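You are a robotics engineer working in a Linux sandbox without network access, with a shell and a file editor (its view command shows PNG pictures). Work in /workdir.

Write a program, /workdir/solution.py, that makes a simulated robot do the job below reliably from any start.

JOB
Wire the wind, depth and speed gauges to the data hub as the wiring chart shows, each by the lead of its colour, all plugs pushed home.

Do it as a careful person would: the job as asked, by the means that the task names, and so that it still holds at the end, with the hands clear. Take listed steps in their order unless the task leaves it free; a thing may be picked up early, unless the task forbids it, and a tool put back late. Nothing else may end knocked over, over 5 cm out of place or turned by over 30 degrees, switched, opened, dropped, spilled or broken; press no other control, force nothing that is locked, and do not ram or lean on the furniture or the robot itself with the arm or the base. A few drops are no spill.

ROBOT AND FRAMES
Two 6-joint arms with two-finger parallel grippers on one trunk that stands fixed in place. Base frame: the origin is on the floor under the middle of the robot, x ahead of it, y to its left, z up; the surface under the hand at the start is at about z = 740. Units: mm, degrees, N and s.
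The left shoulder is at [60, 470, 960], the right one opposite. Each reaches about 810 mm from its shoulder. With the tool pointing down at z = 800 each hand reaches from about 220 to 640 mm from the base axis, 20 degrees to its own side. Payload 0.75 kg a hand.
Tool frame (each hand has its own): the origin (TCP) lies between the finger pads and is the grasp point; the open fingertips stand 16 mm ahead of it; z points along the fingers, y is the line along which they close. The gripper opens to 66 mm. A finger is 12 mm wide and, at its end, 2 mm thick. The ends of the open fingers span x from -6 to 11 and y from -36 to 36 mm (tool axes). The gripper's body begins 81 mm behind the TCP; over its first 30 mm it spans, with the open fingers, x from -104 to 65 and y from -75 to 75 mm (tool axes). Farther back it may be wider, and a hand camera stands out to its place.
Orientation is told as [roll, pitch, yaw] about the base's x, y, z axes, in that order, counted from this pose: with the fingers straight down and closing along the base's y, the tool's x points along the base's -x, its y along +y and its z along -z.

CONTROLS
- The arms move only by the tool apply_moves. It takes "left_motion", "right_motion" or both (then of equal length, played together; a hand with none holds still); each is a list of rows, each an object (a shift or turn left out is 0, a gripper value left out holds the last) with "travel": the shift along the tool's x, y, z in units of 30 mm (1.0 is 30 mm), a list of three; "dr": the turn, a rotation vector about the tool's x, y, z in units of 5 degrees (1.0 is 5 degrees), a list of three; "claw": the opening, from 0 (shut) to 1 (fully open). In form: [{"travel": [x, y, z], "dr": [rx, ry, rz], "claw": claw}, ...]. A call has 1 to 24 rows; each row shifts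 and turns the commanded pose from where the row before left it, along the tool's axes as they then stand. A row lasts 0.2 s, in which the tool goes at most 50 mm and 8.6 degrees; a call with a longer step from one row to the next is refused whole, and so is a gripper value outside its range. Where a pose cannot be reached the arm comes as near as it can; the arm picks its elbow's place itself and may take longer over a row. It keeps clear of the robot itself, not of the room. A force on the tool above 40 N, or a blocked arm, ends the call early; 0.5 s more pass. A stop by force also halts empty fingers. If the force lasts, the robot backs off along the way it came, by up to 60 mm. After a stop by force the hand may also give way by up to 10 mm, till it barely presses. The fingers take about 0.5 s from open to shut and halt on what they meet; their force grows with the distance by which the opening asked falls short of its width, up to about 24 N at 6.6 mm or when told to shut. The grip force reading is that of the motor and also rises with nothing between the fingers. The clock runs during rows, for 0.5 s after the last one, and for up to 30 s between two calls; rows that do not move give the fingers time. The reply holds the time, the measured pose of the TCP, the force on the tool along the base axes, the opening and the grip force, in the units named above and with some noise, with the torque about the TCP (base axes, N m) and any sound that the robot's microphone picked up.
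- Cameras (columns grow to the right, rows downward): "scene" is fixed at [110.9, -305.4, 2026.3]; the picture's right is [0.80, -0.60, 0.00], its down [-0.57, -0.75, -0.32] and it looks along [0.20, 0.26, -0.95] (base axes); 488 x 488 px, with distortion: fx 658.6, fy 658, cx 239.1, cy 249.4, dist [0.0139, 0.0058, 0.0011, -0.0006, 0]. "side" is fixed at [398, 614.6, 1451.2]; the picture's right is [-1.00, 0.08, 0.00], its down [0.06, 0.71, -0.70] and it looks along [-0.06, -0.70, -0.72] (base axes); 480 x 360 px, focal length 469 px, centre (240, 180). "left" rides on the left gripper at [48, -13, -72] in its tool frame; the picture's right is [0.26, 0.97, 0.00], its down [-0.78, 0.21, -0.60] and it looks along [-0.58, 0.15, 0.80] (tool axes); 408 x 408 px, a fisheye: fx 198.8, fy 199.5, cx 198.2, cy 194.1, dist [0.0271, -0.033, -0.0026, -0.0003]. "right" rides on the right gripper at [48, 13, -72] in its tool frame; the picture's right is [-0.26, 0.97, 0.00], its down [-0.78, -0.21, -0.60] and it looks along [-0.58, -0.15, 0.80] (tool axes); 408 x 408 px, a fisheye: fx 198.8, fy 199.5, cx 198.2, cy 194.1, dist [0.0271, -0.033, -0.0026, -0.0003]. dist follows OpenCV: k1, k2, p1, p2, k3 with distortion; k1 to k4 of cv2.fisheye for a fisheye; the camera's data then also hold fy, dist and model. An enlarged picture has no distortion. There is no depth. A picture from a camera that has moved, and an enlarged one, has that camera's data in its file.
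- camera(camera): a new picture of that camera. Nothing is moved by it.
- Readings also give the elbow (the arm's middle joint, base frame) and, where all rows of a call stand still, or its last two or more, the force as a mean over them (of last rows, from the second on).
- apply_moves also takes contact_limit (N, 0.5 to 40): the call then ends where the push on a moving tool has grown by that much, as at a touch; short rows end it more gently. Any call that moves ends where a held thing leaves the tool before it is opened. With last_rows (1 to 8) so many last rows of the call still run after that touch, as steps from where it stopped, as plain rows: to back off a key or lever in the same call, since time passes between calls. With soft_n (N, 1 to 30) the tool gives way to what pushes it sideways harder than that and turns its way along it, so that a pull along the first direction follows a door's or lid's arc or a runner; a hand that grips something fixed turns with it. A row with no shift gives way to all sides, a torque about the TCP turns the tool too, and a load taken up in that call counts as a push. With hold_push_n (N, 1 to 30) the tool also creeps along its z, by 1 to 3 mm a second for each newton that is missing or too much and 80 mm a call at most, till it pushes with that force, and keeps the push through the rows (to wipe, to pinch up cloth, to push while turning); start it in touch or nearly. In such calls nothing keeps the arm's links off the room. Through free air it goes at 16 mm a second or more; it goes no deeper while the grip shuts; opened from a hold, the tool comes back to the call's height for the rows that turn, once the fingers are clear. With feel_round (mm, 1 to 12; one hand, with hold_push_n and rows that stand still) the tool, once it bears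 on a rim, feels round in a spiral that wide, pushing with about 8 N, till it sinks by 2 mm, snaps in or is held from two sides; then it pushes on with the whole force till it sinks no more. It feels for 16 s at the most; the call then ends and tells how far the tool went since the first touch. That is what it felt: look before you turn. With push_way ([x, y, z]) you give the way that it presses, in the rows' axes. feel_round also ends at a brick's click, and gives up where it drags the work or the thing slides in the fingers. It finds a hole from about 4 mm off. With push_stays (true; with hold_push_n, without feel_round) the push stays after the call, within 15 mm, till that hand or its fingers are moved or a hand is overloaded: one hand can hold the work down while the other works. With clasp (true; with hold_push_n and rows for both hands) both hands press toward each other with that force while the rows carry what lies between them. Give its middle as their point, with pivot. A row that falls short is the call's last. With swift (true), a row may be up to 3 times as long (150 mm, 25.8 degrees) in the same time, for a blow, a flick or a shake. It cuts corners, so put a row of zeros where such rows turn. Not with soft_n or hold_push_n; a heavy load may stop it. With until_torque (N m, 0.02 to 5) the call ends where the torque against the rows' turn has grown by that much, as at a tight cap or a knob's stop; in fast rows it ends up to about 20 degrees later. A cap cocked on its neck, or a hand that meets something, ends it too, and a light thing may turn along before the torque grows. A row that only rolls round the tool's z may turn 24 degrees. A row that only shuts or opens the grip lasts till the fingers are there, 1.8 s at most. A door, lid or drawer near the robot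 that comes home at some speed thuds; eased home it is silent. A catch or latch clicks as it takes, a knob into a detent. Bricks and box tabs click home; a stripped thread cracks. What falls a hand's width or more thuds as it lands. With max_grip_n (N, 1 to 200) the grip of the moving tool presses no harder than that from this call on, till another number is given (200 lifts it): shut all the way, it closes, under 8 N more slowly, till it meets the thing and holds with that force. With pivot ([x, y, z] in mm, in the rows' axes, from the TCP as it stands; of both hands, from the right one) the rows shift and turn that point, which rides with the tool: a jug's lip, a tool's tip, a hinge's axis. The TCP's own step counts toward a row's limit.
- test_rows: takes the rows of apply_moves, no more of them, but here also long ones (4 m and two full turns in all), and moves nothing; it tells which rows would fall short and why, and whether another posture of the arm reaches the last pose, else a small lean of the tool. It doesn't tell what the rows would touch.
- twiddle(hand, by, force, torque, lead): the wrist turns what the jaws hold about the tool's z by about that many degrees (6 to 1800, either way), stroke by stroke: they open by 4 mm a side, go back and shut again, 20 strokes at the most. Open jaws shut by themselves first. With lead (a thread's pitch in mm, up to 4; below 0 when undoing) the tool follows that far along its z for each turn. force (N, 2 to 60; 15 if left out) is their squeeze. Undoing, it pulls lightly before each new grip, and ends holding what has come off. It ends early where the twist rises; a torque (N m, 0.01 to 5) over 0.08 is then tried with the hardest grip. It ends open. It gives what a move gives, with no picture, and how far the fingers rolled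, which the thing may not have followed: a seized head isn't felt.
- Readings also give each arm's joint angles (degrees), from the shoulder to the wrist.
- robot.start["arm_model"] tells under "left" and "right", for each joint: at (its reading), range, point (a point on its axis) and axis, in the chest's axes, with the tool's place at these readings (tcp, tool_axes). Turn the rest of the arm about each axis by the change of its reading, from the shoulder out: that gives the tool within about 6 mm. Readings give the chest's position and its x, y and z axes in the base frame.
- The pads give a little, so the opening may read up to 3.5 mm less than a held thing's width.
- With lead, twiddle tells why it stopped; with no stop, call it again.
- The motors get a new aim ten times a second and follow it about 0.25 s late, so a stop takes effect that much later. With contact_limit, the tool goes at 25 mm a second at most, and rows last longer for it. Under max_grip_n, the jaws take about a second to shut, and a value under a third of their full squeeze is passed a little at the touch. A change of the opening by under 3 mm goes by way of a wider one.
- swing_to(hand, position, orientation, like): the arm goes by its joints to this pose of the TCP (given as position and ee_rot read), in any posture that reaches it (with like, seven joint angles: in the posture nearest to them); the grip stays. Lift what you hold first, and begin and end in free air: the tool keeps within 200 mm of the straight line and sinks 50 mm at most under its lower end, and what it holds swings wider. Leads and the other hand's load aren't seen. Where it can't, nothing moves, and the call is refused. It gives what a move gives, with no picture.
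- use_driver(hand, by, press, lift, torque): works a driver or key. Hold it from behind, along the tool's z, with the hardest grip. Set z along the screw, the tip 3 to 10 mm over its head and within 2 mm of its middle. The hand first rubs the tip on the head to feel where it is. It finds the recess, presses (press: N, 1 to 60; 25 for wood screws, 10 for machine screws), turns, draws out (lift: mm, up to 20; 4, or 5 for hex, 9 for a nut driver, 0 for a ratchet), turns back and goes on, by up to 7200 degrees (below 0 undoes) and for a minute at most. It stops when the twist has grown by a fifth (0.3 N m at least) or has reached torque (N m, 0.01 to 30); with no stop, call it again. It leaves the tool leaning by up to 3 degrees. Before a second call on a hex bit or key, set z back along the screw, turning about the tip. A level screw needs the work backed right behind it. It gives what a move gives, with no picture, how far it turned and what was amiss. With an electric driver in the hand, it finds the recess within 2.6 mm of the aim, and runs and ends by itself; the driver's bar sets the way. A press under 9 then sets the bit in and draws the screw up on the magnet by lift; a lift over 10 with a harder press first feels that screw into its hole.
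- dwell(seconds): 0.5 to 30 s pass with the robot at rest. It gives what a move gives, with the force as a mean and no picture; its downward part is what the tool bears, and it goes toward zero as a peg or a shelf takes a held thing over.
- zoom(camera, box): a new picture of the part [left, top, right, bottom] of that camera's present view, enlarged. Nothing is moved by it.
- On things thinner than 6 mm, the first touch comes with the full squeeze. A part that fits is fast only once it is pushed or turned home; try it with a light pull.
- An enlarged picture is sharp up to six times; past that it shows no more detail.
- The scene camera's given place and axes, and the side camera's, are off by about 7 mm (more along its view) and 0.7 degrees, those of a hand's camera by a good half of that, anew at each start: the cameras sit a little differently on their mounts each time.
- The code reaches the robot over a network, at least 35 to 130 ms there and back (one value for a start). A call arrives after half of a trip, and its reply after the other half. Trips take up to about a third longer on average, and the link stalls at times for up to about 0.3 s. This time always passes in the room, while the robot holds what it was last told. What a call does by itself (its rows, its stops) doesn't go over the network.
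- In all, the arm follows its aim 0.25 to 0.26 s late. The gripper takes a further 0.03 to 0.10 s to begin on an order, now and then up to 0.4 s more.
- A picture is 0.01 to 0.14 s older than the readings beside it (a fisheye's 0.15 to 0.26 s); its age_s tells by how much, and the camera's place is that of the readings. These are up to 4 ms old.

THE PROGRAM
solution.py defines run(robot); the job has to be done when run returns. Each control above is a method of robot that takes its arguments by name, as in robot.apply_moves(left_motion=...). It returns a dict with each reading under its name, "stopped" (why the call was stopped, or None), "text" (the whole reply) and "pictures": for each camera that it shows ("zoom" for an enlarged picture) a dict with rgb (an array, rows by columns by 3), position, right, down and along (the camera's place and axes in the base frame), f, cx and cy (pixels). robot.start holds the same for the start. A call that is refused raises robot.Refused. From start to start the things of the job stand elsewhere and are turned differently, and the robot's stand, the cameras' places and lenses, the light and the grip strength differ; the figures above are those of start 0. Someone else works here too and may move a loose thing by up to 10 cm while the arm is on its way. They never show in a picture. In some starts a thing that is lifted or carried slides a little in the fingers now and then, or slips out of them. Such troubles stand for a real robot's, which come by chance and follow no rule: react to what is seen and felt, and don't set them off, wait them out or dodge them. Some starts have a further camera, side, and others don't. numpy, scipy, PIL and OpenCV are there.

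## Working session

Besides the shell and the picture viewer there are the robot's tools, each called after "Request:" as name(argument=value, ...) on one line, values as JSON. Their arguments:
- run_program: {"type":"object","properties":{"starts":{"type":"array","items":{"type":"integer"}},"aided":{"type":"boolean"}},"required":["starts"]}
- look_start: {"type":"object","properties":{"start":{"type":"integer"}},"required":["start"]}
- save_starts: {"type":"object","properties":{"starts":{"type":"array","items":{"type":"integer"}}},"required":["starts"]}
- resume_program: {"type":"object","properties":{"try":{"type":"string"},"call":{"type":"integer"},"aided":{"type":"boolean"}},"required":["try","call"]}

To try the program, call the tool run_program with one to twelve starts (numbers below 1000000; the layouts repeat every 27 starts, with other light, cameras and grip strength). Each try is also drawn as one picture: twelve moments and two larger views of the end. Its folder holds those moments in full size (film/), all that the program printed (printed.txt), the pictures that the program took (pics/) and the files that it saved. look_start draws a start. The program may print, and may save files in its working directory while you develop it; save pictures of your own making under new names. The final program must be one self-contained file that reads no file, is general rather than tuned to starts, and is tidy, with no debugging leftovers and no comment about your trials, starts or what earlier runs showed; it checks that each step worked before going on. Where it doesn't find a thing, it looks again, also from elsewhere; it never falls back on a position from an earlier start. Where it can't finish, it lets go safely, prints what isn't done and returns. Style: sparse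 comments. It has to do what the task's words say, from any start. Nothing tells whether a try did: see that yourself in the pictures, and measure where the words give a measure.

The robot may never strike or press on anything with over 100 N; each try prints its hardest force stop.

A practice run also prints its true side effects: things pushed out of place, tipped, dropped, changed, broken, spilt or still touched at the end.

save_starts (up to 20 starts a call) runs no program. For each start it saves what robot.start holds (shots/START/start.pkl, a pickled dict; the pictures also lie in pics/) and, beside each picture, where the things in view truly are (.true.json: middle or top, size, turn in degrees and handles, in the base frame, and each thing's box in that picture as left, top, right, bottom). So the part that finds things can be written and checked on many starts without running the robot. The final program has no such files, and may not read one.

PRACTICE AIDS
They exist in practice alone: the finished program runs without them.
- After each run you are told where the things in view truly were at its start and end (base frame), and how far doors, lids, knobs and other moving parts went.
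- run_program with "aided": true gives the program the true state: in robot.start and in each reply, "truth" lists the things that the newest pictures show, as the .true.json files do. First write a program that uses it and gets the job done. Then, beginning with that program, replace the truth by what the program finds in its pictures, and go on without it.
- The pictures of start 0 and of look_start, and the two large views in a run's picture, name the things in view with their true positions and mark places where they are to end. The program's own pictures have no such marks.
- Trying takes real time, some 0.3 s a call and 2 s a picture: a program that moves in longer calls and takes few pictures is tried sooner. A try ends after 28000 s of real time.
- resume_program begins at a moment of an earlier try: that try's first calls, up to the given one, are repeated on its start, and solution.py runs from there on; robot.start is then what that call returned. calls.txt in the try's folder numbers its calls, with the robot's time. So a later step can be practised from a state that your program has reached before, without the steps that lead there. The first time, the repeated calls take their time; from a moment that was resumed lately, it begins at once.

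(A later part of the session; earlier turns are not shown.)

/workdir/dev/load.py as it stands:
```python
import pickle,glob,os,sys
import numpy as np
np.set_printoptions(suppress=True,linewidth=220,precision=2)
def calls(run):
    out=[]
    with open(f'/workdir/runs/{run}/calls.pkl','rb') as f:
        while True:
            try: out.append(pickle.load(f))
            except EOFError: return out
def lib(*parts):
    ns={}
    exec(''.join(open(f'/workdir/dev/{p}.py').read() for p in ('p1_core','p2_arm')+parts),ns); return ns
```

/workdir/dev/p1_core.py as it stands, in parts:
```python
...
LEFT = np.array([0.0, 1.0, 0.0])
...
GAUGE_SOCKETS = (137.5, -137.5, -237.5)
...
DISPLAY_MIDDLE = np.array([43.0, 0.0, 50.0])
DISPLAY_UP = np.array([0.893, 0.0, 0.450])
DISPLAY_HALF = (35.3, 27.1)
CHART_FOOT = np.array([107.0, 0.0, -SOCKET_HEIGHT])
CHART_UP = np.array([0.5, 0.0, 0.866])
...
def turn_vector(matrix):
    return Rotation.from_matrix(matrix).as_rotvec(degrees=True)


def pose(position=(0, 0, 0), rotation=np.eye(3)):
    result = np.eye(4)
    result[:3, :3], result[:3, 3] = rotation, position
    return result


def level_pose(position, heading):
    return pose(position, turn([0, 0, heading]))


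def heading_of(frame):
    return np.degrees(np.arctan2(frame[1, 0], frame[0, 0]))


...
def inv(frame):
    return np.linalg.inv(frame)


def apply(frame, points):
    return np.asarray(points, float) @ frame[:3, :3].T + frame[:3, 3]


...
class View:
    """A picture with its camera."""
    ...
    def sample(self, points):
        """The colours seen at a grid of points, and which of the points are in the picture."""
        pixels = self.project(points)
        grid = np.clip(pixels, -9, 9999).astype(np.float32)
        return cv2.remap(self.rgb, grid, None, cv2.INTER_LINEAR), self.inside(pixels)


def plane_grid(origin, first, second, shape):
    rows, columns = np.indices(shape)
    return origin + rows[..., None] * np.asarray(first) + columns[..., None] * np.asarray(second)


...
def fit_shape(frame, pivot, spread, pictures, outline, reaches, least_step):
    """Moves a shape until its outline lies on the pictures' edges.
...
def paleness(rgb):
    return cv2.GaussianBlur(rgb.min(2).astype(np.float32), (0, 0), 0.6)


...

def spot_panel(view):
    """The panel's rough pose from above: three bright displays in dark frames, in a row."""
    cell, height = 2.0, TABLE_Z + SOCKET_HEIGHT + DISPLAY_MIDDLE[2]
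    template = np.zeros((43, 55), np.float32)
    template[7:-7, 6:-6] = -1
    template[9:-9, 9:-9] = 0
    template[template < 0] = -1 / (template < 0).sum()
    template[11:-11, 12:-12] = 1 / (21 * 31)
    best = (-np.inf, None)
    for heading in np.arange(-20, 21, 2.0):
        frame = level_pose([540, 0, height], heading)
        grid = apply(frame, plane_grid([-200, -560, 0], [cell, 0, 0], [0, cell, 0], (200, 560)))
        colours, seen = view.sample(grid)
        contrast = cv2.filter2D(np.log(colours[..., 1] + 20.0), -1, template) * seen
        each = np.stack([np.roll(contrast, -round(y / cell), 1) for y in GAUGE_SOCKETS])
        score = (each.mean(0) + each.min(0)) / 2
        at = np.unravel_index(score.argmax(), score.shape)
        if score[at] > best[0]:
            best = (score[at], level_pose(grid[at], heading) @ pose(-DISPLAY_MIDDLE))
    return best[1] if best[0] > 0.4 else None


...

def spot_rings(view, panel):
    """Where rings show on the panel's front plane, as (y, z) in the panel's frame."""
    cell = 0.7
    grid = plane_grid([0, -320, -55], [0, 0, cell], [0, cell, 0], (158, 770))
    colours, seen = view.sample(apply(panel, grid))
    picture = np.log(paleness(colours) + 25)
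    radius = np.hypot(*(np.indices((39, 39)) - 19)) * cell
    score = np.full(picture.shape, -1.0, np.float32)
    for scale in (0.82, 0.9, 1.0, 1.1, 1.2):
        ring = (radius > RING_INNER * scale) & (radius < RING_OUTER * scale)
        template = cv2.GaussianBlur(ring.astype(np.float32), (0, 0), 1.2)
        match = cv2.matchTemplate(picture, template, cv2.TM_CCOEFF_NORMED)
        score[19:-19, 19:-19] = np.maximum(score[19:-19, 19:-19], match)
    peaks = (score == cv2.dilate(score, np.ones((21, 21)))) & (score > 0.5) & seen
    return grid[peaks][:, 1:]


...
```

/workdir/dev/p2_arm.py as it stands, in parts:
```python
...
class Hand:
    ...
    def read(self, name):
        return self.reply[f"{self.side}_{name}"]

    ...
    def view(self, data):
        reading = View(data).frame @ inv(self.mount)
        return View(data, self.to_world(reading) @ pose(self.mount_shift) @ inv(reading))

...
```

Request:
run_program(starts=[113,117,126,248,220,14])

```text
start 113: the program ran to its end; ended at 110 s after 52 calls; force stops 0; side effects: none; picture: runs/024_start113/film.png
truly, at the start (base frame, mm): yellow lead middle [311.0, 181.0, 743.0]; yellow plug middle [430.0, 210.0, 748.0], turned -99.0 degrees; yellow plug middle [414.0, 115.0, 748.0], turned -99.0 degrees; red lead middle [349.0, -86.0, 743.0]; red plug middle [418.0, 15.0, 748.0], turned -58.0 degrees; red plug middle [470.0, -66.0, 748.0], turned -58.0 degrees; blue lead middle [282.0, -164.0, 744.0]; blue plug middle [380.0, -87.0, 748.0], turned -71.0 degrees; blue plug middle [402.0, -179.0, 748.0], turned -76.0 degrees; scrap tray middle [320.0, 335.0, 752.0], turned -90.0 degrees; new filter element middle [500.0, 328.0, 776.0], turned -90.0 degrees
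truly, at the end (base frame, mm): yellow lead middle [311.0, 181.0, 743.0]; yellow plug middle [430.0, 210.0, 748.0], turned -99.0 degrees; yellow plug middle [414.0, 115.0, 748.0], turned -99.0 degrees; red lead middle [349.0, -86.0, 743.0]; red plug middle [418.0, 15.0, 748.0], turned -58.0 degrees; red plug middle [470.0, -66.0, 748.0], turned -58.0 degrees; blue lead middle [282.0, -164.0, 744.0]; blue plug middle [380.0, -87.0, 748.0], turned -71.0 degrees; blue plug middle [402.0, -179.0, 748.0], turned -76.0 degrees; tee bolt middle [419.0, 557.0, 807.0], turned -140.0 degrees; clogged filter element middle [305.0, 535.0, 776.0], turned -90.0 degrees; red t-shirt middle [365.0, -409.0, 767.0], its own corners (two of the hem, then the upper outer ends) [[393.0, -422.0, 746.0], [404.0, -399.0, 746.0], [354.0, -317.0, 745.0], [458.0, -485.0, 745.0]], the middle of its top edge [351.0, -453.0, 745.0], 25% lying open; scrap tray middle [320.0, 335.0, 752.0], turned -90.0 degrees; washing basket middle [488.0, -398.0, 765.0], turned -90.0 degrees; new filter element middle [500.0, 328.0, 776.0], turned -90.0 degrees; yellow t-shirt middle [593.0, -392.0, 778.0], its own corners (two of the hem, then the upper outer ends) [[610.0, -370.0, 745.0], [602.0, -421.0, 746.0], [630.0, -474.0, 745.0], [543.0, -344.0, 745.0]], the middle of its top edge [596.0, -421.0, 811.0], 18% lying open
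Not done: the yellow lead isn't home in the hub.
Not done: the yellow lead isn't home in its gauge.
Not done: the blue lead isn't home in the hub.
Not done: the blue lead isn't home in its gauge.
Not done: the red lead isn't home in the hub.
Not done: the red lead isn't home in its gauge.
calls 52 troubles 5

start 117: the program ran to its end; ended at 108 s after 55 calls; force stops 0; side effects: none; picture: runs/024_start117/film.png
truly, at the start (base frame, mm): yellow lead middle [279.0, 244.0, 743.0]; yellow plug middle [402.0, 241.0, 748.0], turned -115.0 degrees; yellow plug middle [361.0, 153.0, 748.0], turned -115.0 degrees; red lead middle [320.0, -40.0, 743.0]; red plug middle [386.0, 64.0, 748.0], turned -55.0 degrees; red plug middle [441.0, -15.0, 748.0], turned -55.0 degrees; blue lead middle [310.0, -170.0, 743.0]; blue plug middle [392.0, -80.0, 748.0], turned -65.0 degrees; blue plug middle [434.0, -166.0, 748.0], turned -64.0 degrees; new filter element middle [500.0, 378.0, 776.0], turned -90.0 degrees; scrap tray middle [320.0, 385.0, 752.0], turned -90.0 degrees; tee bolt middle [419.0, 607.0, 807.0], turned -140.0 degrees; clogged filter element middle [305.0, 585.0, 776.0], turned -90.0 degrees; red t-shirt middle [365.0, -359.0, 767.0], its own corners (two of the hem, then the upper outer ends) [[393.0, -372.0, 746.0], [404.0, -349.0, 746.0], [354.0, -267.0, 745.0], [458.0, -435.0, 745.0]], the middle of its top edge [351.0, -403.0, 745.0], 26% lying open; leaflet middle [714.0, 540.0, 873.0], turned -90.0 degrees; wiring chart middle [734.0, 35.0, 873.0], turned -90.0 degrees
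truly, at the end (base frame, mm): yellow lead middle [279.0, 244.0, 743.0]; yellow plug middle [402.0, 241.0, 748.0], turned -115.0 degrees; yellow plug middle [361.0, 153.0, 748.0], turned -115.0 degrees; red lead middle [320.0, -40.0, 743.0]; red plug middle [386.0, 64.0, 748.0], turned -55.0 degrees; red plug middle [441.0, -15.0, 748.0], turned -55.0 degrees; blue lead middle [310.0, -170.0, 743.0]; blue plug middle [392.0, -80.0, 748.0], turned -65.0 degrees; blue plug middle [434.0, -166.0, 748.0], turned -64.0 degrees; tee bolt middle [419.0, 607.0, 807.0], turned -140.0 degrees; clogged filter element middle [305.0, 585.0, 776.0], turned -90.0 degrees; red t-shirt middle [365.0, -359.0, 767.0], its own corners (two of the hem, then the upper outer ends) [[393.0, -372.0, 746.0], [404.0, -349.0, 746.0], [354.0, -267.0, 745.0], [458.0, -435.0, 745.0]], the middle of its top edge [351.0, -403.0, 745.0], 26% lying open; scrap tray middle [320.0, 385.0, 752.0], turned -90.0 degrees; new filter element middle [500.0, 378.0, 776.0], turned -90.0 degrees; washing basket middle [488.0, -348.0, 765.0], turned -90.0 degrees; yellow t-shirt middle [593.0, -342.0, 778.0], its own corners (two of the hem, then the upper outer ends) [[610.0, -320.0, 745.0], [602.0, -371.0, 746.0], [630.0, -424.0, 745.0], [543.0, -294.0, 745.0]], the middle of its top edge [596.0, -371.0, 811.0], 18% lying open
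Not done: the yellow lead isn't home in the hub.
Not done: the yellow lead isn't home in its gauge.
Not done: the blue lead isn't home in the hub.
Not done: the blue lead isn't home in its gauge.
Not done: the red lead isn't home in the hub.
Not done: the red lead isn't home in its gauge.
calls 55 troubles 3

start 126: the program ran to its end; ended at 92 s after 43 calls; force stops 0; side effects: none; picture: runs/024_start126/film.png
truly, at the start (base frame, mm): yellow lead middle [311.0, 229.0, 743.0]; yellow plug middle [442.0, 229.0, 748.0], turned -123.0 degrees; yellow plug middle [389.0, 149.0, 748.0], turned -123.0 degrees; red lead middle [306.0, -49.0, 743.0]; red plug middle [388.0, 43.0, 748.0], turned -65.0 degrees; red plug middle [429.0, -44.0, 748.0], turned -65.0 degrees; blue lead middle [299.0, -131.0, 745.0]; blue plug middle [416.0, -92.0, 748.0], turned -93.0 degrees; blue plug middle [408.0, -188.0, 748.0], turned -96.0 degrees; scrap tray middle [320.0, 335.0, 752.0], turned -90.0 degrees; new filter element middle [500.0, 328.0, 776.0], turned -90.0 degrees; red t-shirt middle [365.0, -409.0, 767.0], its own corners (two of the hem, then the upper outer ends) [[393.0, -422.0, 746.0], [404.0, -399.0, 746.0], [354.0, -317.0, 745.0], [458.0, -485.0, 745.0]], the middle of its top edge [351.0, -453.0, 745.0], 25% lying open; washing basket middle [488.0, -398.0, 765.0], turned -90.0 degrees; wiring chart middle [719.0, 12.0, 873.0], turned -89.0 degrees
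truly, at the end (base frame, mm): yellow lead middle [311.0, 229.0, 743.0]; yellow plug middle [442.0, 229.0, 748.0], turned -123.0 degrees; yellow plug middle [389.0, 149.0, 748.0], turned -123.0 degrees; red lead middle [306.0, -49.0, 743.0]; red plug middle [388.0, 43.0, 748.0], turned -65.0 degrees; red plug middle [429.0, -44.0, 748.0], turned -65.0 degrees; blue lead middle [299.0, -131.0, 745.0]; blue plug middle [416.0, -92.0, 748.0], turned -93.0 degrees; blue plug middle [408.0, -188.0, 748.0], turned -96.0 degrees; tee bolt middle [419.0, 557.0, 807.0], turned -140.0 degrees; clogged filter element middle [305.0, 535.0, 776.0], turned -90.0 degrees; red t-shirt middle [365.0, -409.0, 767.0], its own corners (two of the hem, then the upper outer ends) [[393.0, -422.0, 746.0], [404.0, -399.0, 746.0], [354.0, -317.0, 745.0], [458.0, -485.0, 745.0]], the middle of its top edge [351.0, -453.0, 745.0], 25% lying open; washing basket middle [488.0, -398.0, 765.0], turned -90.0 degrees; scrap tray middle [320.0, 335.0, 752.0], turned -90.0 degrees; new filter element middle [500.0, 328.0, 776.0], turned -90.0 degrees; filter lid middle [520.0, 662.0, 776.0], turned -90.0 degrees
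Not done: the yellow lead isn't home in the hub.
Not done: the yellow lead isn't home in its gauge.
Not done: the blue lead isn't home in the hub.
Not done: the blue lead isn't home in its gauge.
Not done: the red lead isn't home in the hub.
Not done: the red lead isn't home in its gauge.
calls 43 troubles 6

start 248: the program ran to its end; ended at 112 s after 54 calls; force stops 0; side effects: none; picture: runs/024_start248/film.png
truly, at the start (base frame, mm): yellow lead middle [311.0, 181.0, 743.0]; yellow plug middle [430.0, 210.0, 748.0], turned -99.0 degrees; yellow plug middle [414.0, 115.0, 748.0], turned -99.0 degrees; red lead middle [349.0, -86.0, 743.0]; red plug middle [418.0, 16.0, 748.0], turned -58.0 degrees; red plug middle [470.0, -66.0, 748.0], turned -58.0 degrees; blue lead middle [282.0, -164.0, 744.0]; blue plug middle [380.0, -87.0, 748.0], turned -71.0 degrees; blue plug middle [402.0, -179.0, 748.0], turned -76.0 degrees; scrap tray middle [320.0, 335.0, 752.0], turned -90.0 degrees; red t-shirt middle [365.0, -409.0, 767.0], its own corners (two of the hem, then the upper outer ends) [[393.0, -422.0, 746.0], [404.0, -399.0, 746.0], [354.0, -317.0, 745.0], [458.0, -484.0, 745.0]], the middle of its top edge [351.0, -452.0, 745.0], 25% lying open; new filter element middle [500.0, 328.0, 776.0], turned -90.0 degrees; washing basket middle [488.0, -398.0, 765.0], turned -90.0 degrees; yellow t-shirt middle [593.0, -391.0, 778.0], its own corners (two of the hem, then the upper outer ends) [[610.0, -369.0, 745.0], [602.0, -421.0, 746.0], [630.0, -474.0, 745.0], [543.0, -344.0, 745.0]], the middle of its top edge [596.0, -421.0, 811.0], 18% lying open; wiring chart middle [717.0, -10.0, 873.0], turned -91.0 degrees
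truly, at the end (base frame, mm): yellow lead middle [311.0, 181.0, 743.0]; yellow plug middle [430.0, 210.0, 748.0], turned -99.0 degrees; yellow plug middle [414.0, 115.0, 748.0], turned -99.0 degrees; red lead middle [349.0, -86.0, 743.0]; red plug middle [418.0, 16.0, 748.0], turned -58.0 degrees; red plug middle [470.0, -66.0, 748.0], turned -58.0 degrees; blue lead middle [282.0, -164.0, 744.0]; blue plug middle [380.0, -87.0, 748.0], turned -71.0 degrees; blue plug middle [402.0, -179.0, 748.0], turned -76.0 degrees; tee bolt middle [419.0, 558.0, 807.0], turned -140.0 degrees; red t-shirt middle [365.0, -409.0, 767.0], its own corners (two of the hem, then the upper outer ends) [[393.0, -422.0, 746.0], [404.0, -399.0, 746.0], [354.0, -317.0, 745.0], [458.0, -484.0, 745.0]], the middle of its top edge [351.0, -452.0, 745.0], 25% lying open; clogged filter element middle [305.0, 535.0, 776.0], turned -90.0 degrees; scrap tray middle [320.0, 335.0, 752.0], turned -90.0 degrees; washing basket middle [488.0, -398.0, 765.0], turned -90.0 degrees; new filter element middle [500.0, 328.0, 776.0], turned -90.0 degrees; yellow t-shirt middle [593.0, -391.0, 778.0], its own corners (two of the hem, then the upper outer ends) [[610.0, -369.0, 745.0], [602.0, -421.0, 746.0], [630.0, -474.0, 745.0], [543.0, -344.0, 745.0]], the middle of its top edge [596.0, -421.0, 811.0], 18% lying open
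Not done: the yellow lead isn't home in the hub.
Not done: the yellow lead isn't home in its gauge.
Not done: the blue lead isn't home in the hub.
Not done: the blue lead isn't home in its gauge.
Not done: the red lead isn't home in the hub.
Not done: the red lead isn't home in its gauge.
calls 54 troubles 3

start 220: the program ran to its end; ended at 101 s after 49 calls; force stops 0; side effects: none; picture: runs/024_start220/film.png
truly, at the start (base frame, mm): yellow lead middle [322.0, 268.0, 743.0]; yellow plug middle [446.0, 279.0, 748.0], turned -109.0 degrees; yellow plug middle [415.0, 188.0, 748.0], turned -109.0 degrees; red lead middle [320.0, 107.0, 743.0]; red plug middle [438.0, 142.0, 748.0], turned -96.0 degrees; red plug middle [427.0, 47.0, 748.0], turned -96.0 degrees; blue lead middle [277.0, -89.0, 743.0]; blue plug middle [388.0, -36.0, 748.0], turned -88.0 degrees; blue plug middle [392.0, -132.0, 748.0], turned -88.0 degrees; new filter element middle [500.0, 378.0, 776.0], turned -90.0 degrees; scrap tray middle [320.0, 385.0, 752.0], turned -90.0 degrees; wiring chart middle [721.0, 57.0, 873.0], turned -89.0 degrees; red t-shirt middle [365.0, -359.0, 767.0], its own corners (two of the hem, then the upper outer ends) [[393.0, -372.0, 746.0], [404.0, -349.0, 746.0], [354.0, -267.0, 745.0], [458.0, -435.0, 745.0]], the middle of its top edge [351.0, -403.0, 745.0], 25% lying open; tee bolt middle [419.0, 607.0, 807.0], turned -140.0 degrees
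truly, at the end (base frame, mm): yellow lead middle [322.0, 268.0, 743.0]; yellow plug middle [446.0, 279.0, 748.0], turned -109.0 degrees; yellow plug middle [415.0, 188.0, 748.0], turned -109.0 degrees; red lead middle [320.0, 107.0, 743.0]; red plug middle [438.0, 142.0, 748.0], turned -96.0 degrees; red plug middle [427.0, 47.0, 748.0], turned -96.0 degrees; blue lead middle [277.0, -89.0, 743.0]; blue plug middle [388.0, -36.0, 748.0], turned -88.0 degrees; blue plug middle [392.0, -132.0, 748.0], turned -88.0 degrees; tee bolt middle [419.0, 607.0, 807.0], turned -140.0 degrees; clogged filter element middle [305.0, 585.0, 776.0], turned -90.0 degrees; red t-shirt middle [365.0, -359.0, 767.0], its own corners (two of the hem, then the upper outer ends) [[393.0, -372.0, 746.0], [404.0, -349.0, 746.0], [354.0, -267.0, 745.0], [458.0, -435.0, 745.0]], the middle of its top edge [351.0, -403.0, 745.0], 25% lying open; scrap tray middle [320.0, 385.0, 752.0], turned -90.0 degrees; new filter element middle [500.0, 378.0, 776.0], turned -90.0 degrees; washing basket middle [488.0, -348.0, 765.0], turned -90.0 degrees; yellow t-shirt middle [593.0, -342.0, 778.0], its own corners (two of the hem, then the upper outer ends) [[610.0, -320.0, 745.0], [602.0, -371.0, 746.0], [630.0, -424.0, 745.0], [543.0, -294.0, 745.0]], the middle of its top edge [596.0, -371.0, 811.0], 18% lying open
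Not done: the yellow lead isn't home in the hub.
Not done: the yellow lead isn't home in its gauge.
Not done: the blue lead isn't home in the hub.
Not done: the blue lead isn't home in its gauge.
Not done: the red lead isn't home in the hub.
Not done: the red lead isn't home in its gauge.
calls 49 troubles 4

start 14: the program ran to its end; ended at 96 s after 45 calls; force stops 0; side effects: none; picture: runs/024_start14/film.png
truly, at the start (base frame, mm): yellow lead middle [300.0, 192.0, 743.0]; yellow plug middle [419.0, 222.0, 748.0], turned -99.0 degrees; yellow plug middle [404.0, 127.0, 748.0], turned -99.0 degrees; red lead middle [292.0, 28.0, 743.0]; red plug middle [412.0, 56.0, 748.0], turned -100.0 degrees; red plug middle [395.0, -39.0, 748.0], turned -100.0 degrees; blue lead middle [266.0, -185.0, 743.0]; blue plug middle [351.0, -97.0, 748.0], turned -67.0 degrees; blue plug middle [388.0, -185.0, 748.0], turned -67.0 degrees; scrap tray middle [320.0, 335.0, 752.0], turned -90.0 degrees; new filter element middle [500.0, 328.0, 776.0], turned -90.0 degrees; red t-shirt middle [365.0, -409.0, 767.0], its own corners (two of the hem, then the upper outer ends) [[393.0, -422.0, 746.0], [404.0, -399.0, 746.0], [354.0, -317.0, 745.0], [458.0, -485.0, 745.0]], the middle of its top edge [351.0, -453.0, 745.0], 25% lying open; washing basket middle [488.0, -398.0, 765.0], turned -90.0 degrees; yellow t-shirt middle [593.0, -392.0, 778.0], its own corners (two of the hem, then the upper outer ends) [[610.0, -370.0, 745.0], [602.0, -421.0, 746.0], [630.0, -474.0, 745.0], [543.0, -344.0, 745.0]], the middle of its top edge [596.0, -421.0, 811.0], 18% lying open
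truly, at the end (base frame, mm): yellow lead middle [300.0, 192.0, 743.0]; yellow plug middle [419.0, 222.0, 748.0], turned -99.0 degrees; yellow plug middle [404.0, 127.0, 748.0], turned -99.0 degrees; red lead middle [292.0, 28.0, 743.0]; red plug middle [412.0, 56.0, 748.0], turned -100.0 degrees; red plug middle [395.0, -39.0, 748.0], turned -100.0 degrees; blue lead middle [266.0, -185.0, 743.0]; blue plug middle [351.0, -97.0, 748.0], turned -67.0 degrees; blue plug middle [388.0, -185.0, 748.0], turned -67.0 degrees; tee bolt middle [419.0, 557.0, 807.0], turned -140.0 degrees; clogged filter element middle [305.0, 535.0, 776.0], turned -90.0 degrees; red t-shirt middle [365.0, -409.0, 767.0], its own corners (two of the hem, then the upper outer ends) [[393.0, -422.0, 746.0], [404.0, -399.0, 746.0], [354.0, -317.0, 745.0], [458.0, -485.0, 745.0]], the middle of its top edge [351.0, -453.0, 745.0], 25% lying open; scrap tray middle [320.0, 335.0, 752.0], turned -90.0 degrees; washing basket middle [488.0, -398.0, 765.0], turned -90.0 degrees; new filter element middle [500.0, 328.0, 776.0], turned -90.0 degrees; filter lid middle [520.0, 662.0, 776.0], turned -90.0 degrees
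Not done: the yellow lead isn't home in the hub.
Not done: the yellow lead isn't home in its gauge.
Not done: the blue lead isn't home in the hub.
Not done: the blue lead isn't home in its gauge.
Not done: the red lead isn't home in the hub.
Not done: the red lead isn't home in its gauge.
calls 45 troubles 6
```

```bash
cd /workdir; for s in 113 117 126 248 220 14; do echo == $s; grep -v "fingertips\|prepare" runs/024_start$s/log.txt | grep -v "  chart\|\] chart\|\] over" | cut -c11-215; done
```

```text
== 113
    displays 1.0 [532.1  56.2 776.2] r[-0.  0.  1.]
 find_panel [532.1  56.2 782. ] r[-0.  0.  1.]
 find_sockets left True shift [ 6.4 15.8 -6.8] tilt [-2.8  1.7  7.2]
 find_sockets right True shift [ 8.2  0.4 -4.1] tilt [-1.5 -0.4  1.4]
 look_down TROUBLE the left hand doesn't see the gauges
 look_down TROUBLE the right hand doesn't see the gauges
 look_down TROUBLE the left hand doesn't see the gauges
    displays 0.64 [517.4  59.  779.2] r[0.2 1.5 1.9]
 look_down right eye [ 271.6  -68.1 1043.2] was [ 266.7  -70.3 1045.3]
 read_wiring TROUBLE a label can't be read
    displays 0.61 [549.5  76.6 795.8] r[ 1.  -2.2  2.5]
 look_down left eye [ 163.5  169.9 1174.1] was [ 164.4  173.6 1175.4]
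 look_down TROUBLE the right hand doesn't see the gauges
    displays 0.69 [549.   76.6 792.4] r[ 1.8 -2.2  2. ]
 look_down left eye [ 214.9  201.1 1141.5] was [ 217.1  205.2 1143.3]
 look_down TROUBLE the right hand doesn't see the gauges
 END
== 117
    displays 0.5 [493.4 108.1 775.3] r[0.  0.  1.1]
    displays 1.0 [525.1 105.6 786.5] r[ 0.   0.  -0.4]
 find_panel [525.1 105.6 782. ] r[ 0.   0.  -0.4]
 find_sockets left True shift [ 2.2 -0.4 -0.4] tilt [ 2.2 -1.9 -2.4]
 find_sockets right True shift [-8.2  7.5 -4.6] tilt [-1.9  0.2  3.6]
 look_down TROUBLE the left hand doesn't see the gauges
 look_down TROUBLE the right hand doesn't see the gauges
    displays 0.83 [518.8 106.4 774.6] r[ 1.   1.7 -1.2]
 look_down left eye [ 247.   122.3 1046.1] was [ 251.   122.4 1047.3]
 read_wiring TROUBLE the yellow line on the chart isn't to be seen
    displays 0.66 [513.7 114.  785.6] r[1.7 0.7 0.6]
 look_down right eye [ 255.5  -10.3 1038.4] was [ 250.   -14.1 1040.8]
 read_wiring TROUBLE a label can't be read
 take_stock b:(-92,-270 h22)(-134,-184 h22) r:(-85,-119 h30)(-139,-39 h37) y:(-165,51 h-23)(-122,138 h-23) seated {} eyes [1691.4 1691.4] all True
 look_down TROUBLE the left hand doesn't see the gauges
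    displays 0.72 [508.1  85.4 775.7] r[-1.7  2.  -1.2]
 look_down left eye [ 204.   265.9 1154.6] was [ 203.7  261.7 1153.8]
    displays 0.76 [529.2  95.4 778.8] r[-0.8 -0.1 -1.1]
 look_down right eye [ 197.3 -109.7 1147.5] was [ 199.  -110.8 1146.3]
 take_stock r:(-141,-39 h37) y:(-156,58 h-30)(-114,145 h-30) seated {} eyes [1154.6 1147.5] all False
 END
== 126
    displays 0.59 [500.6  48.8 772.1] r[-0.   0.   0.6]
 find_panel [500.6  48.8 782. ] r[-0.   0.   0.6]
 find_sockets left True shift [-34.7 -19.6   1.8] tilt [-1.4 -0.8 -1.6]
 find_sockets right True shift [-23.8 -17.3  -6.8] tilt [ 0.2  3.1 -1.6]
 look_down TROUBLE the left hand doesn't see the gauges
 look_down TROUBLE the right hand doesn't see the gauges
 look_down TROUBLE the left hand doesn't see the gauges
 look_down TROUBLE the right hand doesn't see the gauges
 look_down TROUBLE the left hand doesn't see the gauges
 look_down TROUBLE the left hand doesn't see the gauges
 END
== 248
    displays 0.6 [524.2  63.6 780.7] r[ 0.  -0.  -1.8]
 find_panel [524.2  63.6 782. ] r[ 0.  -0.  -1.8]
 find_sockets left True shift [ 4.  26.8 -5.3] tilt [-3.   1.5  4. ]
 find_sockets right True shift [-5.5 12.4 -2.6] tilt [-1.4  0.3 -1.3]
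 look_down TROUBLE the left hand doesn't see the gauges
 look_down TROUBLE the right hand doesn't see the gauges
    displays 0.65 [521.3  67.3 786.7] r[-0.2 -0.3 -0.2]
 look_down left eye [ 252.8   88.  1047.2] was [ 248.2   84.9 1051.1]
 read_wiring TROUBLE a label can't be read
    displays 0.76 [524.2  62.2 783.1] r[ 0.3 -0.3 -1.1]
 look_down right eye [ 244.   -34.6 1045.2] was [ 244.1  -41.  1043.8]
 read_wiring TROUBLE the red line on the chart isn't to be seen
    displays 0.6 [544.5  74.6 794.8] r[ 0.6 -2.2 -0.6]
 look_down left eye [ 149.1  198.3 1182.5] was [ 152.3  197.3 1182.5]
 look_down TROUBLE the right hand doesn't see the gauges
    displays 0.61 [542.5  76.9 791.5] r[ 1.3 -2.1 -0.9]
 look_down left eye [ 203.4  225.2 1151.9] was [ 205.9  225.3 1152.7]
    displays 0.74 [530.2  55.7 783.9] r[-0.5 -0.6 -2.5]
 look_down right eye [ 189.1 -140.  1143.9] was [ 188.6 -140.2 1143.8]
 take_stock y:(-105,56 h-17)(-94,152 h-9) seated {} eyes [1151.9 1143.9] all False
 END
== 220
    displays 0.85 [528.2 108.3 787.7] r[-0.   0.   0.9]
 find_panel [528.2 108.3 782. ] r[-0.   0.   0.9]
 find_sockets left True shift [ 0.1  0.9 -1.1] tilt [ 3.1 -1.2 -2.6]
 find_sockets right True shift [ 0.   4.7 -3.8] tilt [ 2.5  1.1 -0.7]
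 look_down TROUBLE the left hand doesn't see the gauges
 look_down TROUBLE the right hand doesn't see the gauges
    displays 0.82 [522.5 105.1 778.2] r[ 0.3  1.2 -0.2]
 look_down left eye [ 245.4  120.7 1043.6] was [ 246.4  121.7 1045.4]
 read_wiring TROUBLE the yellow line on the chart isn't to be seen
 look_down TROUBLE the right hand doesn't see the gauges
 look_down TROUBLE the left hand doesn't see the gauges
    displays 0.72 [522.9 101.6 777.6] r[ 0.2  0.6 -0.4]
 look_down left eye [ 189.9  260.  1153.6] was [ 192.9  259.6 1153.1]
    displays 0.6 [519.7 107.2 779.3] r[-0.9  0.3  2.5]
 look_down right eye [ 207.9 -110.  1142.6] was [ 207.7 -113.8 1144.6]
 take_stock r:(-88,41 h-7)(-89,-48 h-7) y:(-110,86 h-22)(-78,178 h-22) seated {} eyes [1153.6 1142.6] all False
 END
== 14
    displays 1.0 [523.6  53.3 786.5] r[ 0.  -0.   0.1]
 find_panel [523.6  53.3 782. ] r[ 0.  -0.   0.1]
 find_sockets left True shift [-1.6 -9.5  2.3] tilt [ 2.1 -2.6 -3.4]
 find_sockets right True shift [-5.5  8.  -0.4] tilt [ 0.2 -1.4  0.2]
 look_down TROUBLE the left hand doesn't see the gauges
 look_down TROUBLE the right hand doesn't see the gauges
 look_down TROUBLE the left hand doesn't see the gauges
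 look_down TROUBLE the right hand doesn't see the gauges
 take_stock b:(-138,-238 h23)(-175,-150 h23) r:(-115,5 h-7)(-131,-90 h-7) y:(-107,170 h-7)(-122,75 h-7) seated {} eyes [1738.9 1738.9] all True
 look_down TROUBLE the left hand doesn't see the gauges
 look_down TROUBLE the left hand doesn't see the gauges
 END
```

```bash
cd /workdir; cat > tmp/q6.py <<'E'
import sys; sys.path.insert(0,'dev')
from load import *
import cv2
rows=[]
for s in (14,117,248):
    c=calls(f'024_start{s}')
    ims=[r['pictures'][k['camera']]['rgb'][::-1,::-1,::-1] for n,k,r in c if n=='camera' and r['pictures'][k['camera']]['position'][2]>1000]
    ims=[ims[0],ims[3],ims[4],ims[-1]]
    rows.append(np.hstack(ims))
cv2.imwrite('tmp/a.png',np.vstack(rows))
E
python3 tmp/q6.py
```

```text
(no output)
```

View /workdir/tmp/a.png

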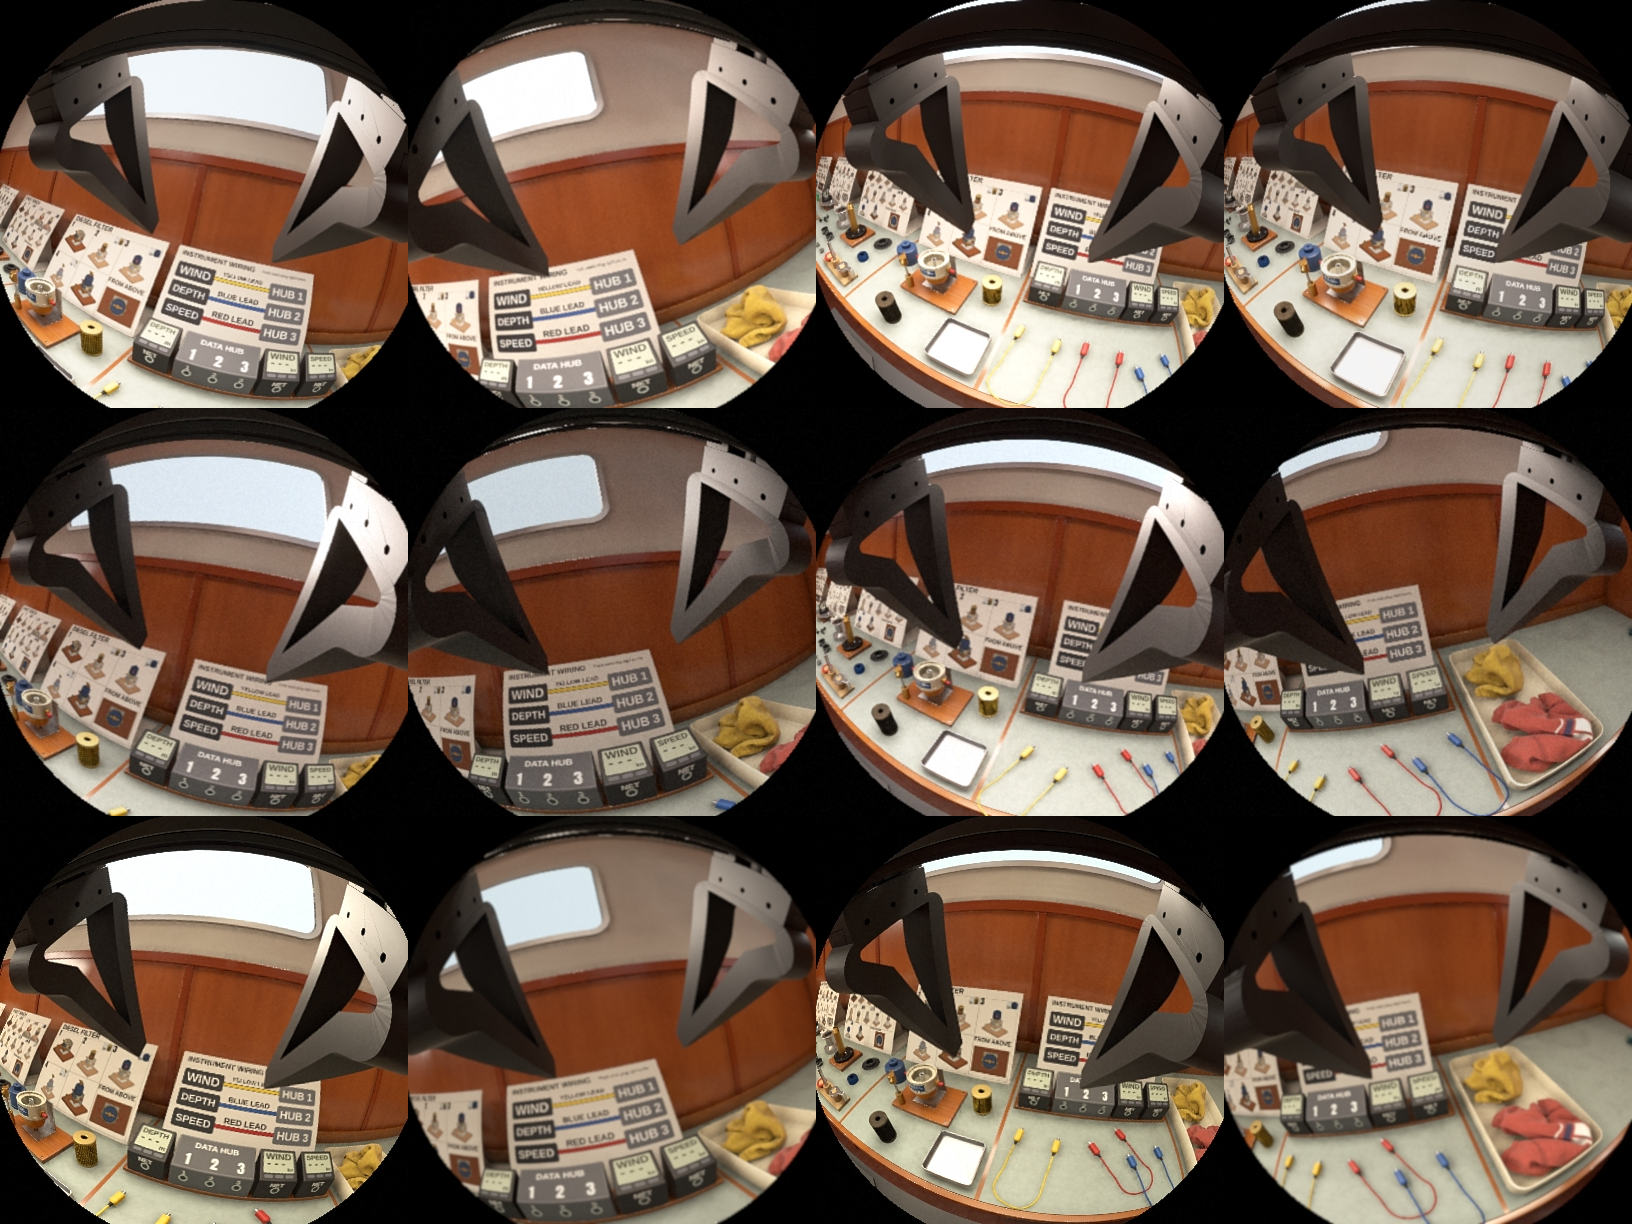

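```bash
cd /workdir; python3 - <<'E'
p='dev/p1_core.py'; s=open(p).read()
def rep(a,b,new):
    global s
    s=s[:s.index(a)]+new+s[s.index(b):]
rep('def spot_panel','def spot_rings','''def display_template(sight, cell):
    """How a display shows on the level plane through its middle: bright, in a dark frame."""
    spots = plane_grid([-40 * cell, -40 * cell, 0], [cell, 0, 0], [0, cell, 0], (81, 81))
    normal = np.cross(DISPLAY_UP, LEFT)
    spots -= np.multiply.outer(spots @ normal / (sight @ normal), sight)
    beyond = np.maximum(np.abs(spots @ LEFT) - DISPLAY_HALF[0], np.abs(spots @ DISPLAY_UP) - DISPLAY_HALF[1])
    inside, around = (beyond > -10) & (beyond < -1), (beyond > 1) & (beyond < 5.5)
    return inside / inside.sum() - around / around.sum()


def spot_panel(view, near, half):
    """The rough pose of a panel within a level rectangle: three displays in a row."""
    cell, best = 2.0, (0.3, None)
    middles = DISPLAY_MIDDLE + np.outer(GAUGE_SOCKETS, LEFT)
    templates = [display_template(middle - apply(inv(near), view.eye), cell) for middle in middles]
    corner = DISPLAY_MIDDLE - [half[0] + 60, half[1] + 300, 0]
    for heading in np.arange(-16, 17, 2.0):
        frame = near @ level_pose([0, 0, 0], heading)
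        grid = apply(frame, plane_grid(corner, [cell, 0, 0], [0, cell, 0], (half[0] + 60, half[1] + 300)))
        colours, seen = view.sample(grid)
        picture = np.log(colours[..., 1] + 20.0)
        each = np.stack([np.roll(cv2.filter2D(picture, -1, template) * seen, -round(y / cell), 1)
                         for y, template in zip(GAUGE_SOCKETS, templates)])
        score = ((each.mean(0) + each.min(0)) / 2)[30:-30, 150:-150]
        if score.max() > best[0]:
            middle = grid[30:-30, 150:-150][np.unravel_index(score.argmax(), score.shape)]
            best = (score.max(), pose(middle, frame[:3, :3]) @ pose(-DISPLAY_MIDDLE))
    print(round(best[0],2),end=' ')
    return best[1]


def fit_displays(views, rough, pivot, spread):
    """The panel's pose from the displays' edges, and the share of them that bears it out."""
    pictures = [(view, paleness(view.rgb)) for view in views]
    panel, marks = fit_shape(rough, pivot, spread, pictures, display_outline, (8, 6, 4, 3), 25)
    return panel, np.any([hits for _, hits in marks], 0).mean()


''')
open(p,'w').write(s)
E
cat > tmp/q7.py <<'E'
import sys; sys.path.insert(0,'dev')
from load import *
import glob,time
L=lib('p3_job'); globals().update(L)
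N=level_pose([500,50,782],0)
for run in ['024_start%d'%s for s in (113,117,126,248,220,14)]+['015_start%d'%s for s in (0,1,2,6,9,11)]:
    c=calls(run); print(run)
    i=0
    first=[k for k,(n,kw,r) in enumerate(c[:14]) if n in('zoom','camera') and kw['camera'] in('scene','side')]
    for k in first[::3]:
        P=c[k][2]['pictures']; v=View(P.get('zoom',P.get('scene'))); t=time.time()
        r=spot_panel(v,N,(140,240))
        if r is None: print('none'); continue
        vs=[View(c[k+d][2]['pictures']['zoom']) for d in (1,2)]
        p,sh=fit_displays(vs,r,r@pose([40,-50,50]),[10,10,12,.01,.01,3])
        print('  ',c[k][1]['camera'],r[:3,3].round(),round(heading_of(r)),p[:3,3].round(1),round(heading_of(p),1),round(sh,2),round(time.time()-t,1))
    if run<'02': continue
    p[2,3]=782
    for n,kw,r in c:
        if n=='camera' and r['pictures'][kw['camera']]['position'][2]>1000:
            q=spot_panel(View(r['pictures'][kw['camera']]),p,(80,80)); print(None if q is None else (q-p)[:2,3].round(),end='; ')
    print()
E
python3 tmp/q7.py
```

```text
024_start113
0.53    scene [526.  55. 782.] 2 [532.1  56.1 776.1] 1.0 1.0 0.4
0.38 [ -8. -15.]; 0.39 [-11.  11.]; 0.38 [  1. -16.]; 0.41 [-24.   8.]; 0.32 [  2. -20.]; 0.36 [-4.  6.]; 0.34 [ -7. -11.]; 0.38 [-24.   3.]; 
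024_start117
0.56    scene [508. 110. 782.] 0 [519.2  93.8 774.7] -1.0 1.0 0.4
0.73    side [528. 104. 782.] 0 [524.9 105.7 786.9] -0.4 1.0 0.4
0.3 None; 0.44 [10.  2.]; 0.31 [-50.  15.]; 0.4 [11.  8.]; 0.3 None; 0.46 [-31. -18.]; 0.45 [ 32. -18.]; 
024_start126
0.66    scene [510.  44. 782.] 0 [511.9  48.9 777.6] 0.7 0.91 0.4
0.3 None; 0.49 [-63.  92.]; 0.41 [-95.  38.]; 0.4 [-81. -50.]; 0.3 None; 0.3 None; 
024_start248
0.66    scene [530.  62. 782.] 0 [528.2  61.2 782.6] 0.7 1.0 0.4
0.38 [ 12. -16.]; 0.4 [ 8. -0.]; 0.44 [ 24. -17.]; 0.43 [ 6. -0.]; 0.39 [  7. -15.]; 0.35 [-8. -6.]; 0.45 [  4. -16.]; 0.36 [-8. -4.]; 
024_start220
0.6    scene [536. 102. 782.] 0 [527.5 109.1 788.1] 0.9 0.85 0.4
0.3 None; 0.34 [ -0. -10.]; 0.32 [-18. -18.]; 0.35 [-55.  42.]; 0.39 [-19. -12.]; 0.44 [ -7. -13.]; 0.34 [ -8. -10.]; 
024_start14
0.81    scene [524.  54. 782.] 0 [523.4  53.3 787.2] 0.1 1.0 0.4
0.3 None; 0.33 [-71. -15.]; 0.3 None; 0.36 [-83. -22.]; 0.3 None; 0.3 None; 
015_start0
0.64    scene [532.  48. 782.] 0 [532.9  49.5 776.3] -0.2 1.0 0.4
015_start1
0.51    scene [526.  40. 782.] 0 [517.9  41.  798. ] 0.2 1.0 0.4
015_start2
0.58    scene [538.  64. 782.] 0 [535.1  63.8 783.7] 0.3 1.0 0.4
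015_start6
0.74    scene [536. 104. 782.] 0 [535.4 104.2 778.7] -0.1 1.0 0.4
0.74    scene [536. 104. 782.] 0 [535.4 104.3 778.6] -0.1 1.0 0.4
015_start9
0.64    scene [524. 110. 782.] 0 [523.6 111.  780.2] -0.1 1.0 0.4
015_start11
0.5    scene [512.  44. 782.] 0 [519.4  46.5 760. ] -0.4 1.0 0.4
```

```bash
cd /workdir; cat > tmp/q8.py <<'E'
import sys; sys.path.insert(0,'dev')
from load import *
import glob,time
L=lib('p3_job'); globals().update(L)
out=[]
for f in sorted(glob.glob('runs/024*/dbg/*chart.pkl')):
    d,P=pickle.load(open(f,'rb')); v=View.__new__(View); v.__dict__=d
    r=spot_panel(v,P,(60,60))
    seen,sh=fit_displays([v],P,pose(v.eye),[6,6,6,2,2,2]); v.frame=P@inv(seen)@v.frame
    print(f[5:18],(r-P)[:2,3].round(),round(sh,2),(seen-P)[:3,3].round(1),turn_vector(seen[:3,:3]@P[:3,:3].T).round(1))
    a=v.sample(apply(P,plane_grid(CHART_FOOT + 330 * CHART_UP + 300 * LEFT, -CHART_UP, -LEFT, (290, 700))))[0]
    b=v.sample(apply(P,plane_grid(DISPLAY_MIDDLE+[0,230,0]+40*DISPLAY_UP,-0.8*DISPLAY_UP,[0,-0.8,0],(110,700))))[0]
    out.append(np.vstack([a,b]))
cv2.imwrite('tmp/a.png',np.vstack([np.hstack(out[k:k+2]) for k in (0,2,4)])[...,::-1])
E
python3 tmp/q8.py
```

```text
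0.33 024_start113/ [13.  7.] 0.59 [-0.8  0.4  0.6] [-0.1  0.2 -0.2]
0.61 024_start117/ [ 2. -0.] 1.0 [-1.6  0.7  0.6] [ 0.  -0.4 -0.1]
0.39 024_start117/ [24. -0.] 0.63 [-1.3  0.2  0.3] [-0.1  0.3 -0.1]
0.57 024_start220/ [2. 0.] 1.0 [-1.8  0.8  0.6] [-0.1 -0.3 -0.2]
0.5 024_start248/ [22.  3.] 0.65 [-2.   0.2  0.8] [0.3 0.1 0.3]
0.41 024_start248/ [ 2. -0.] 0.85 [-0.6  0.7 -0.3] [-0.1 -0.3 -0.2]
```

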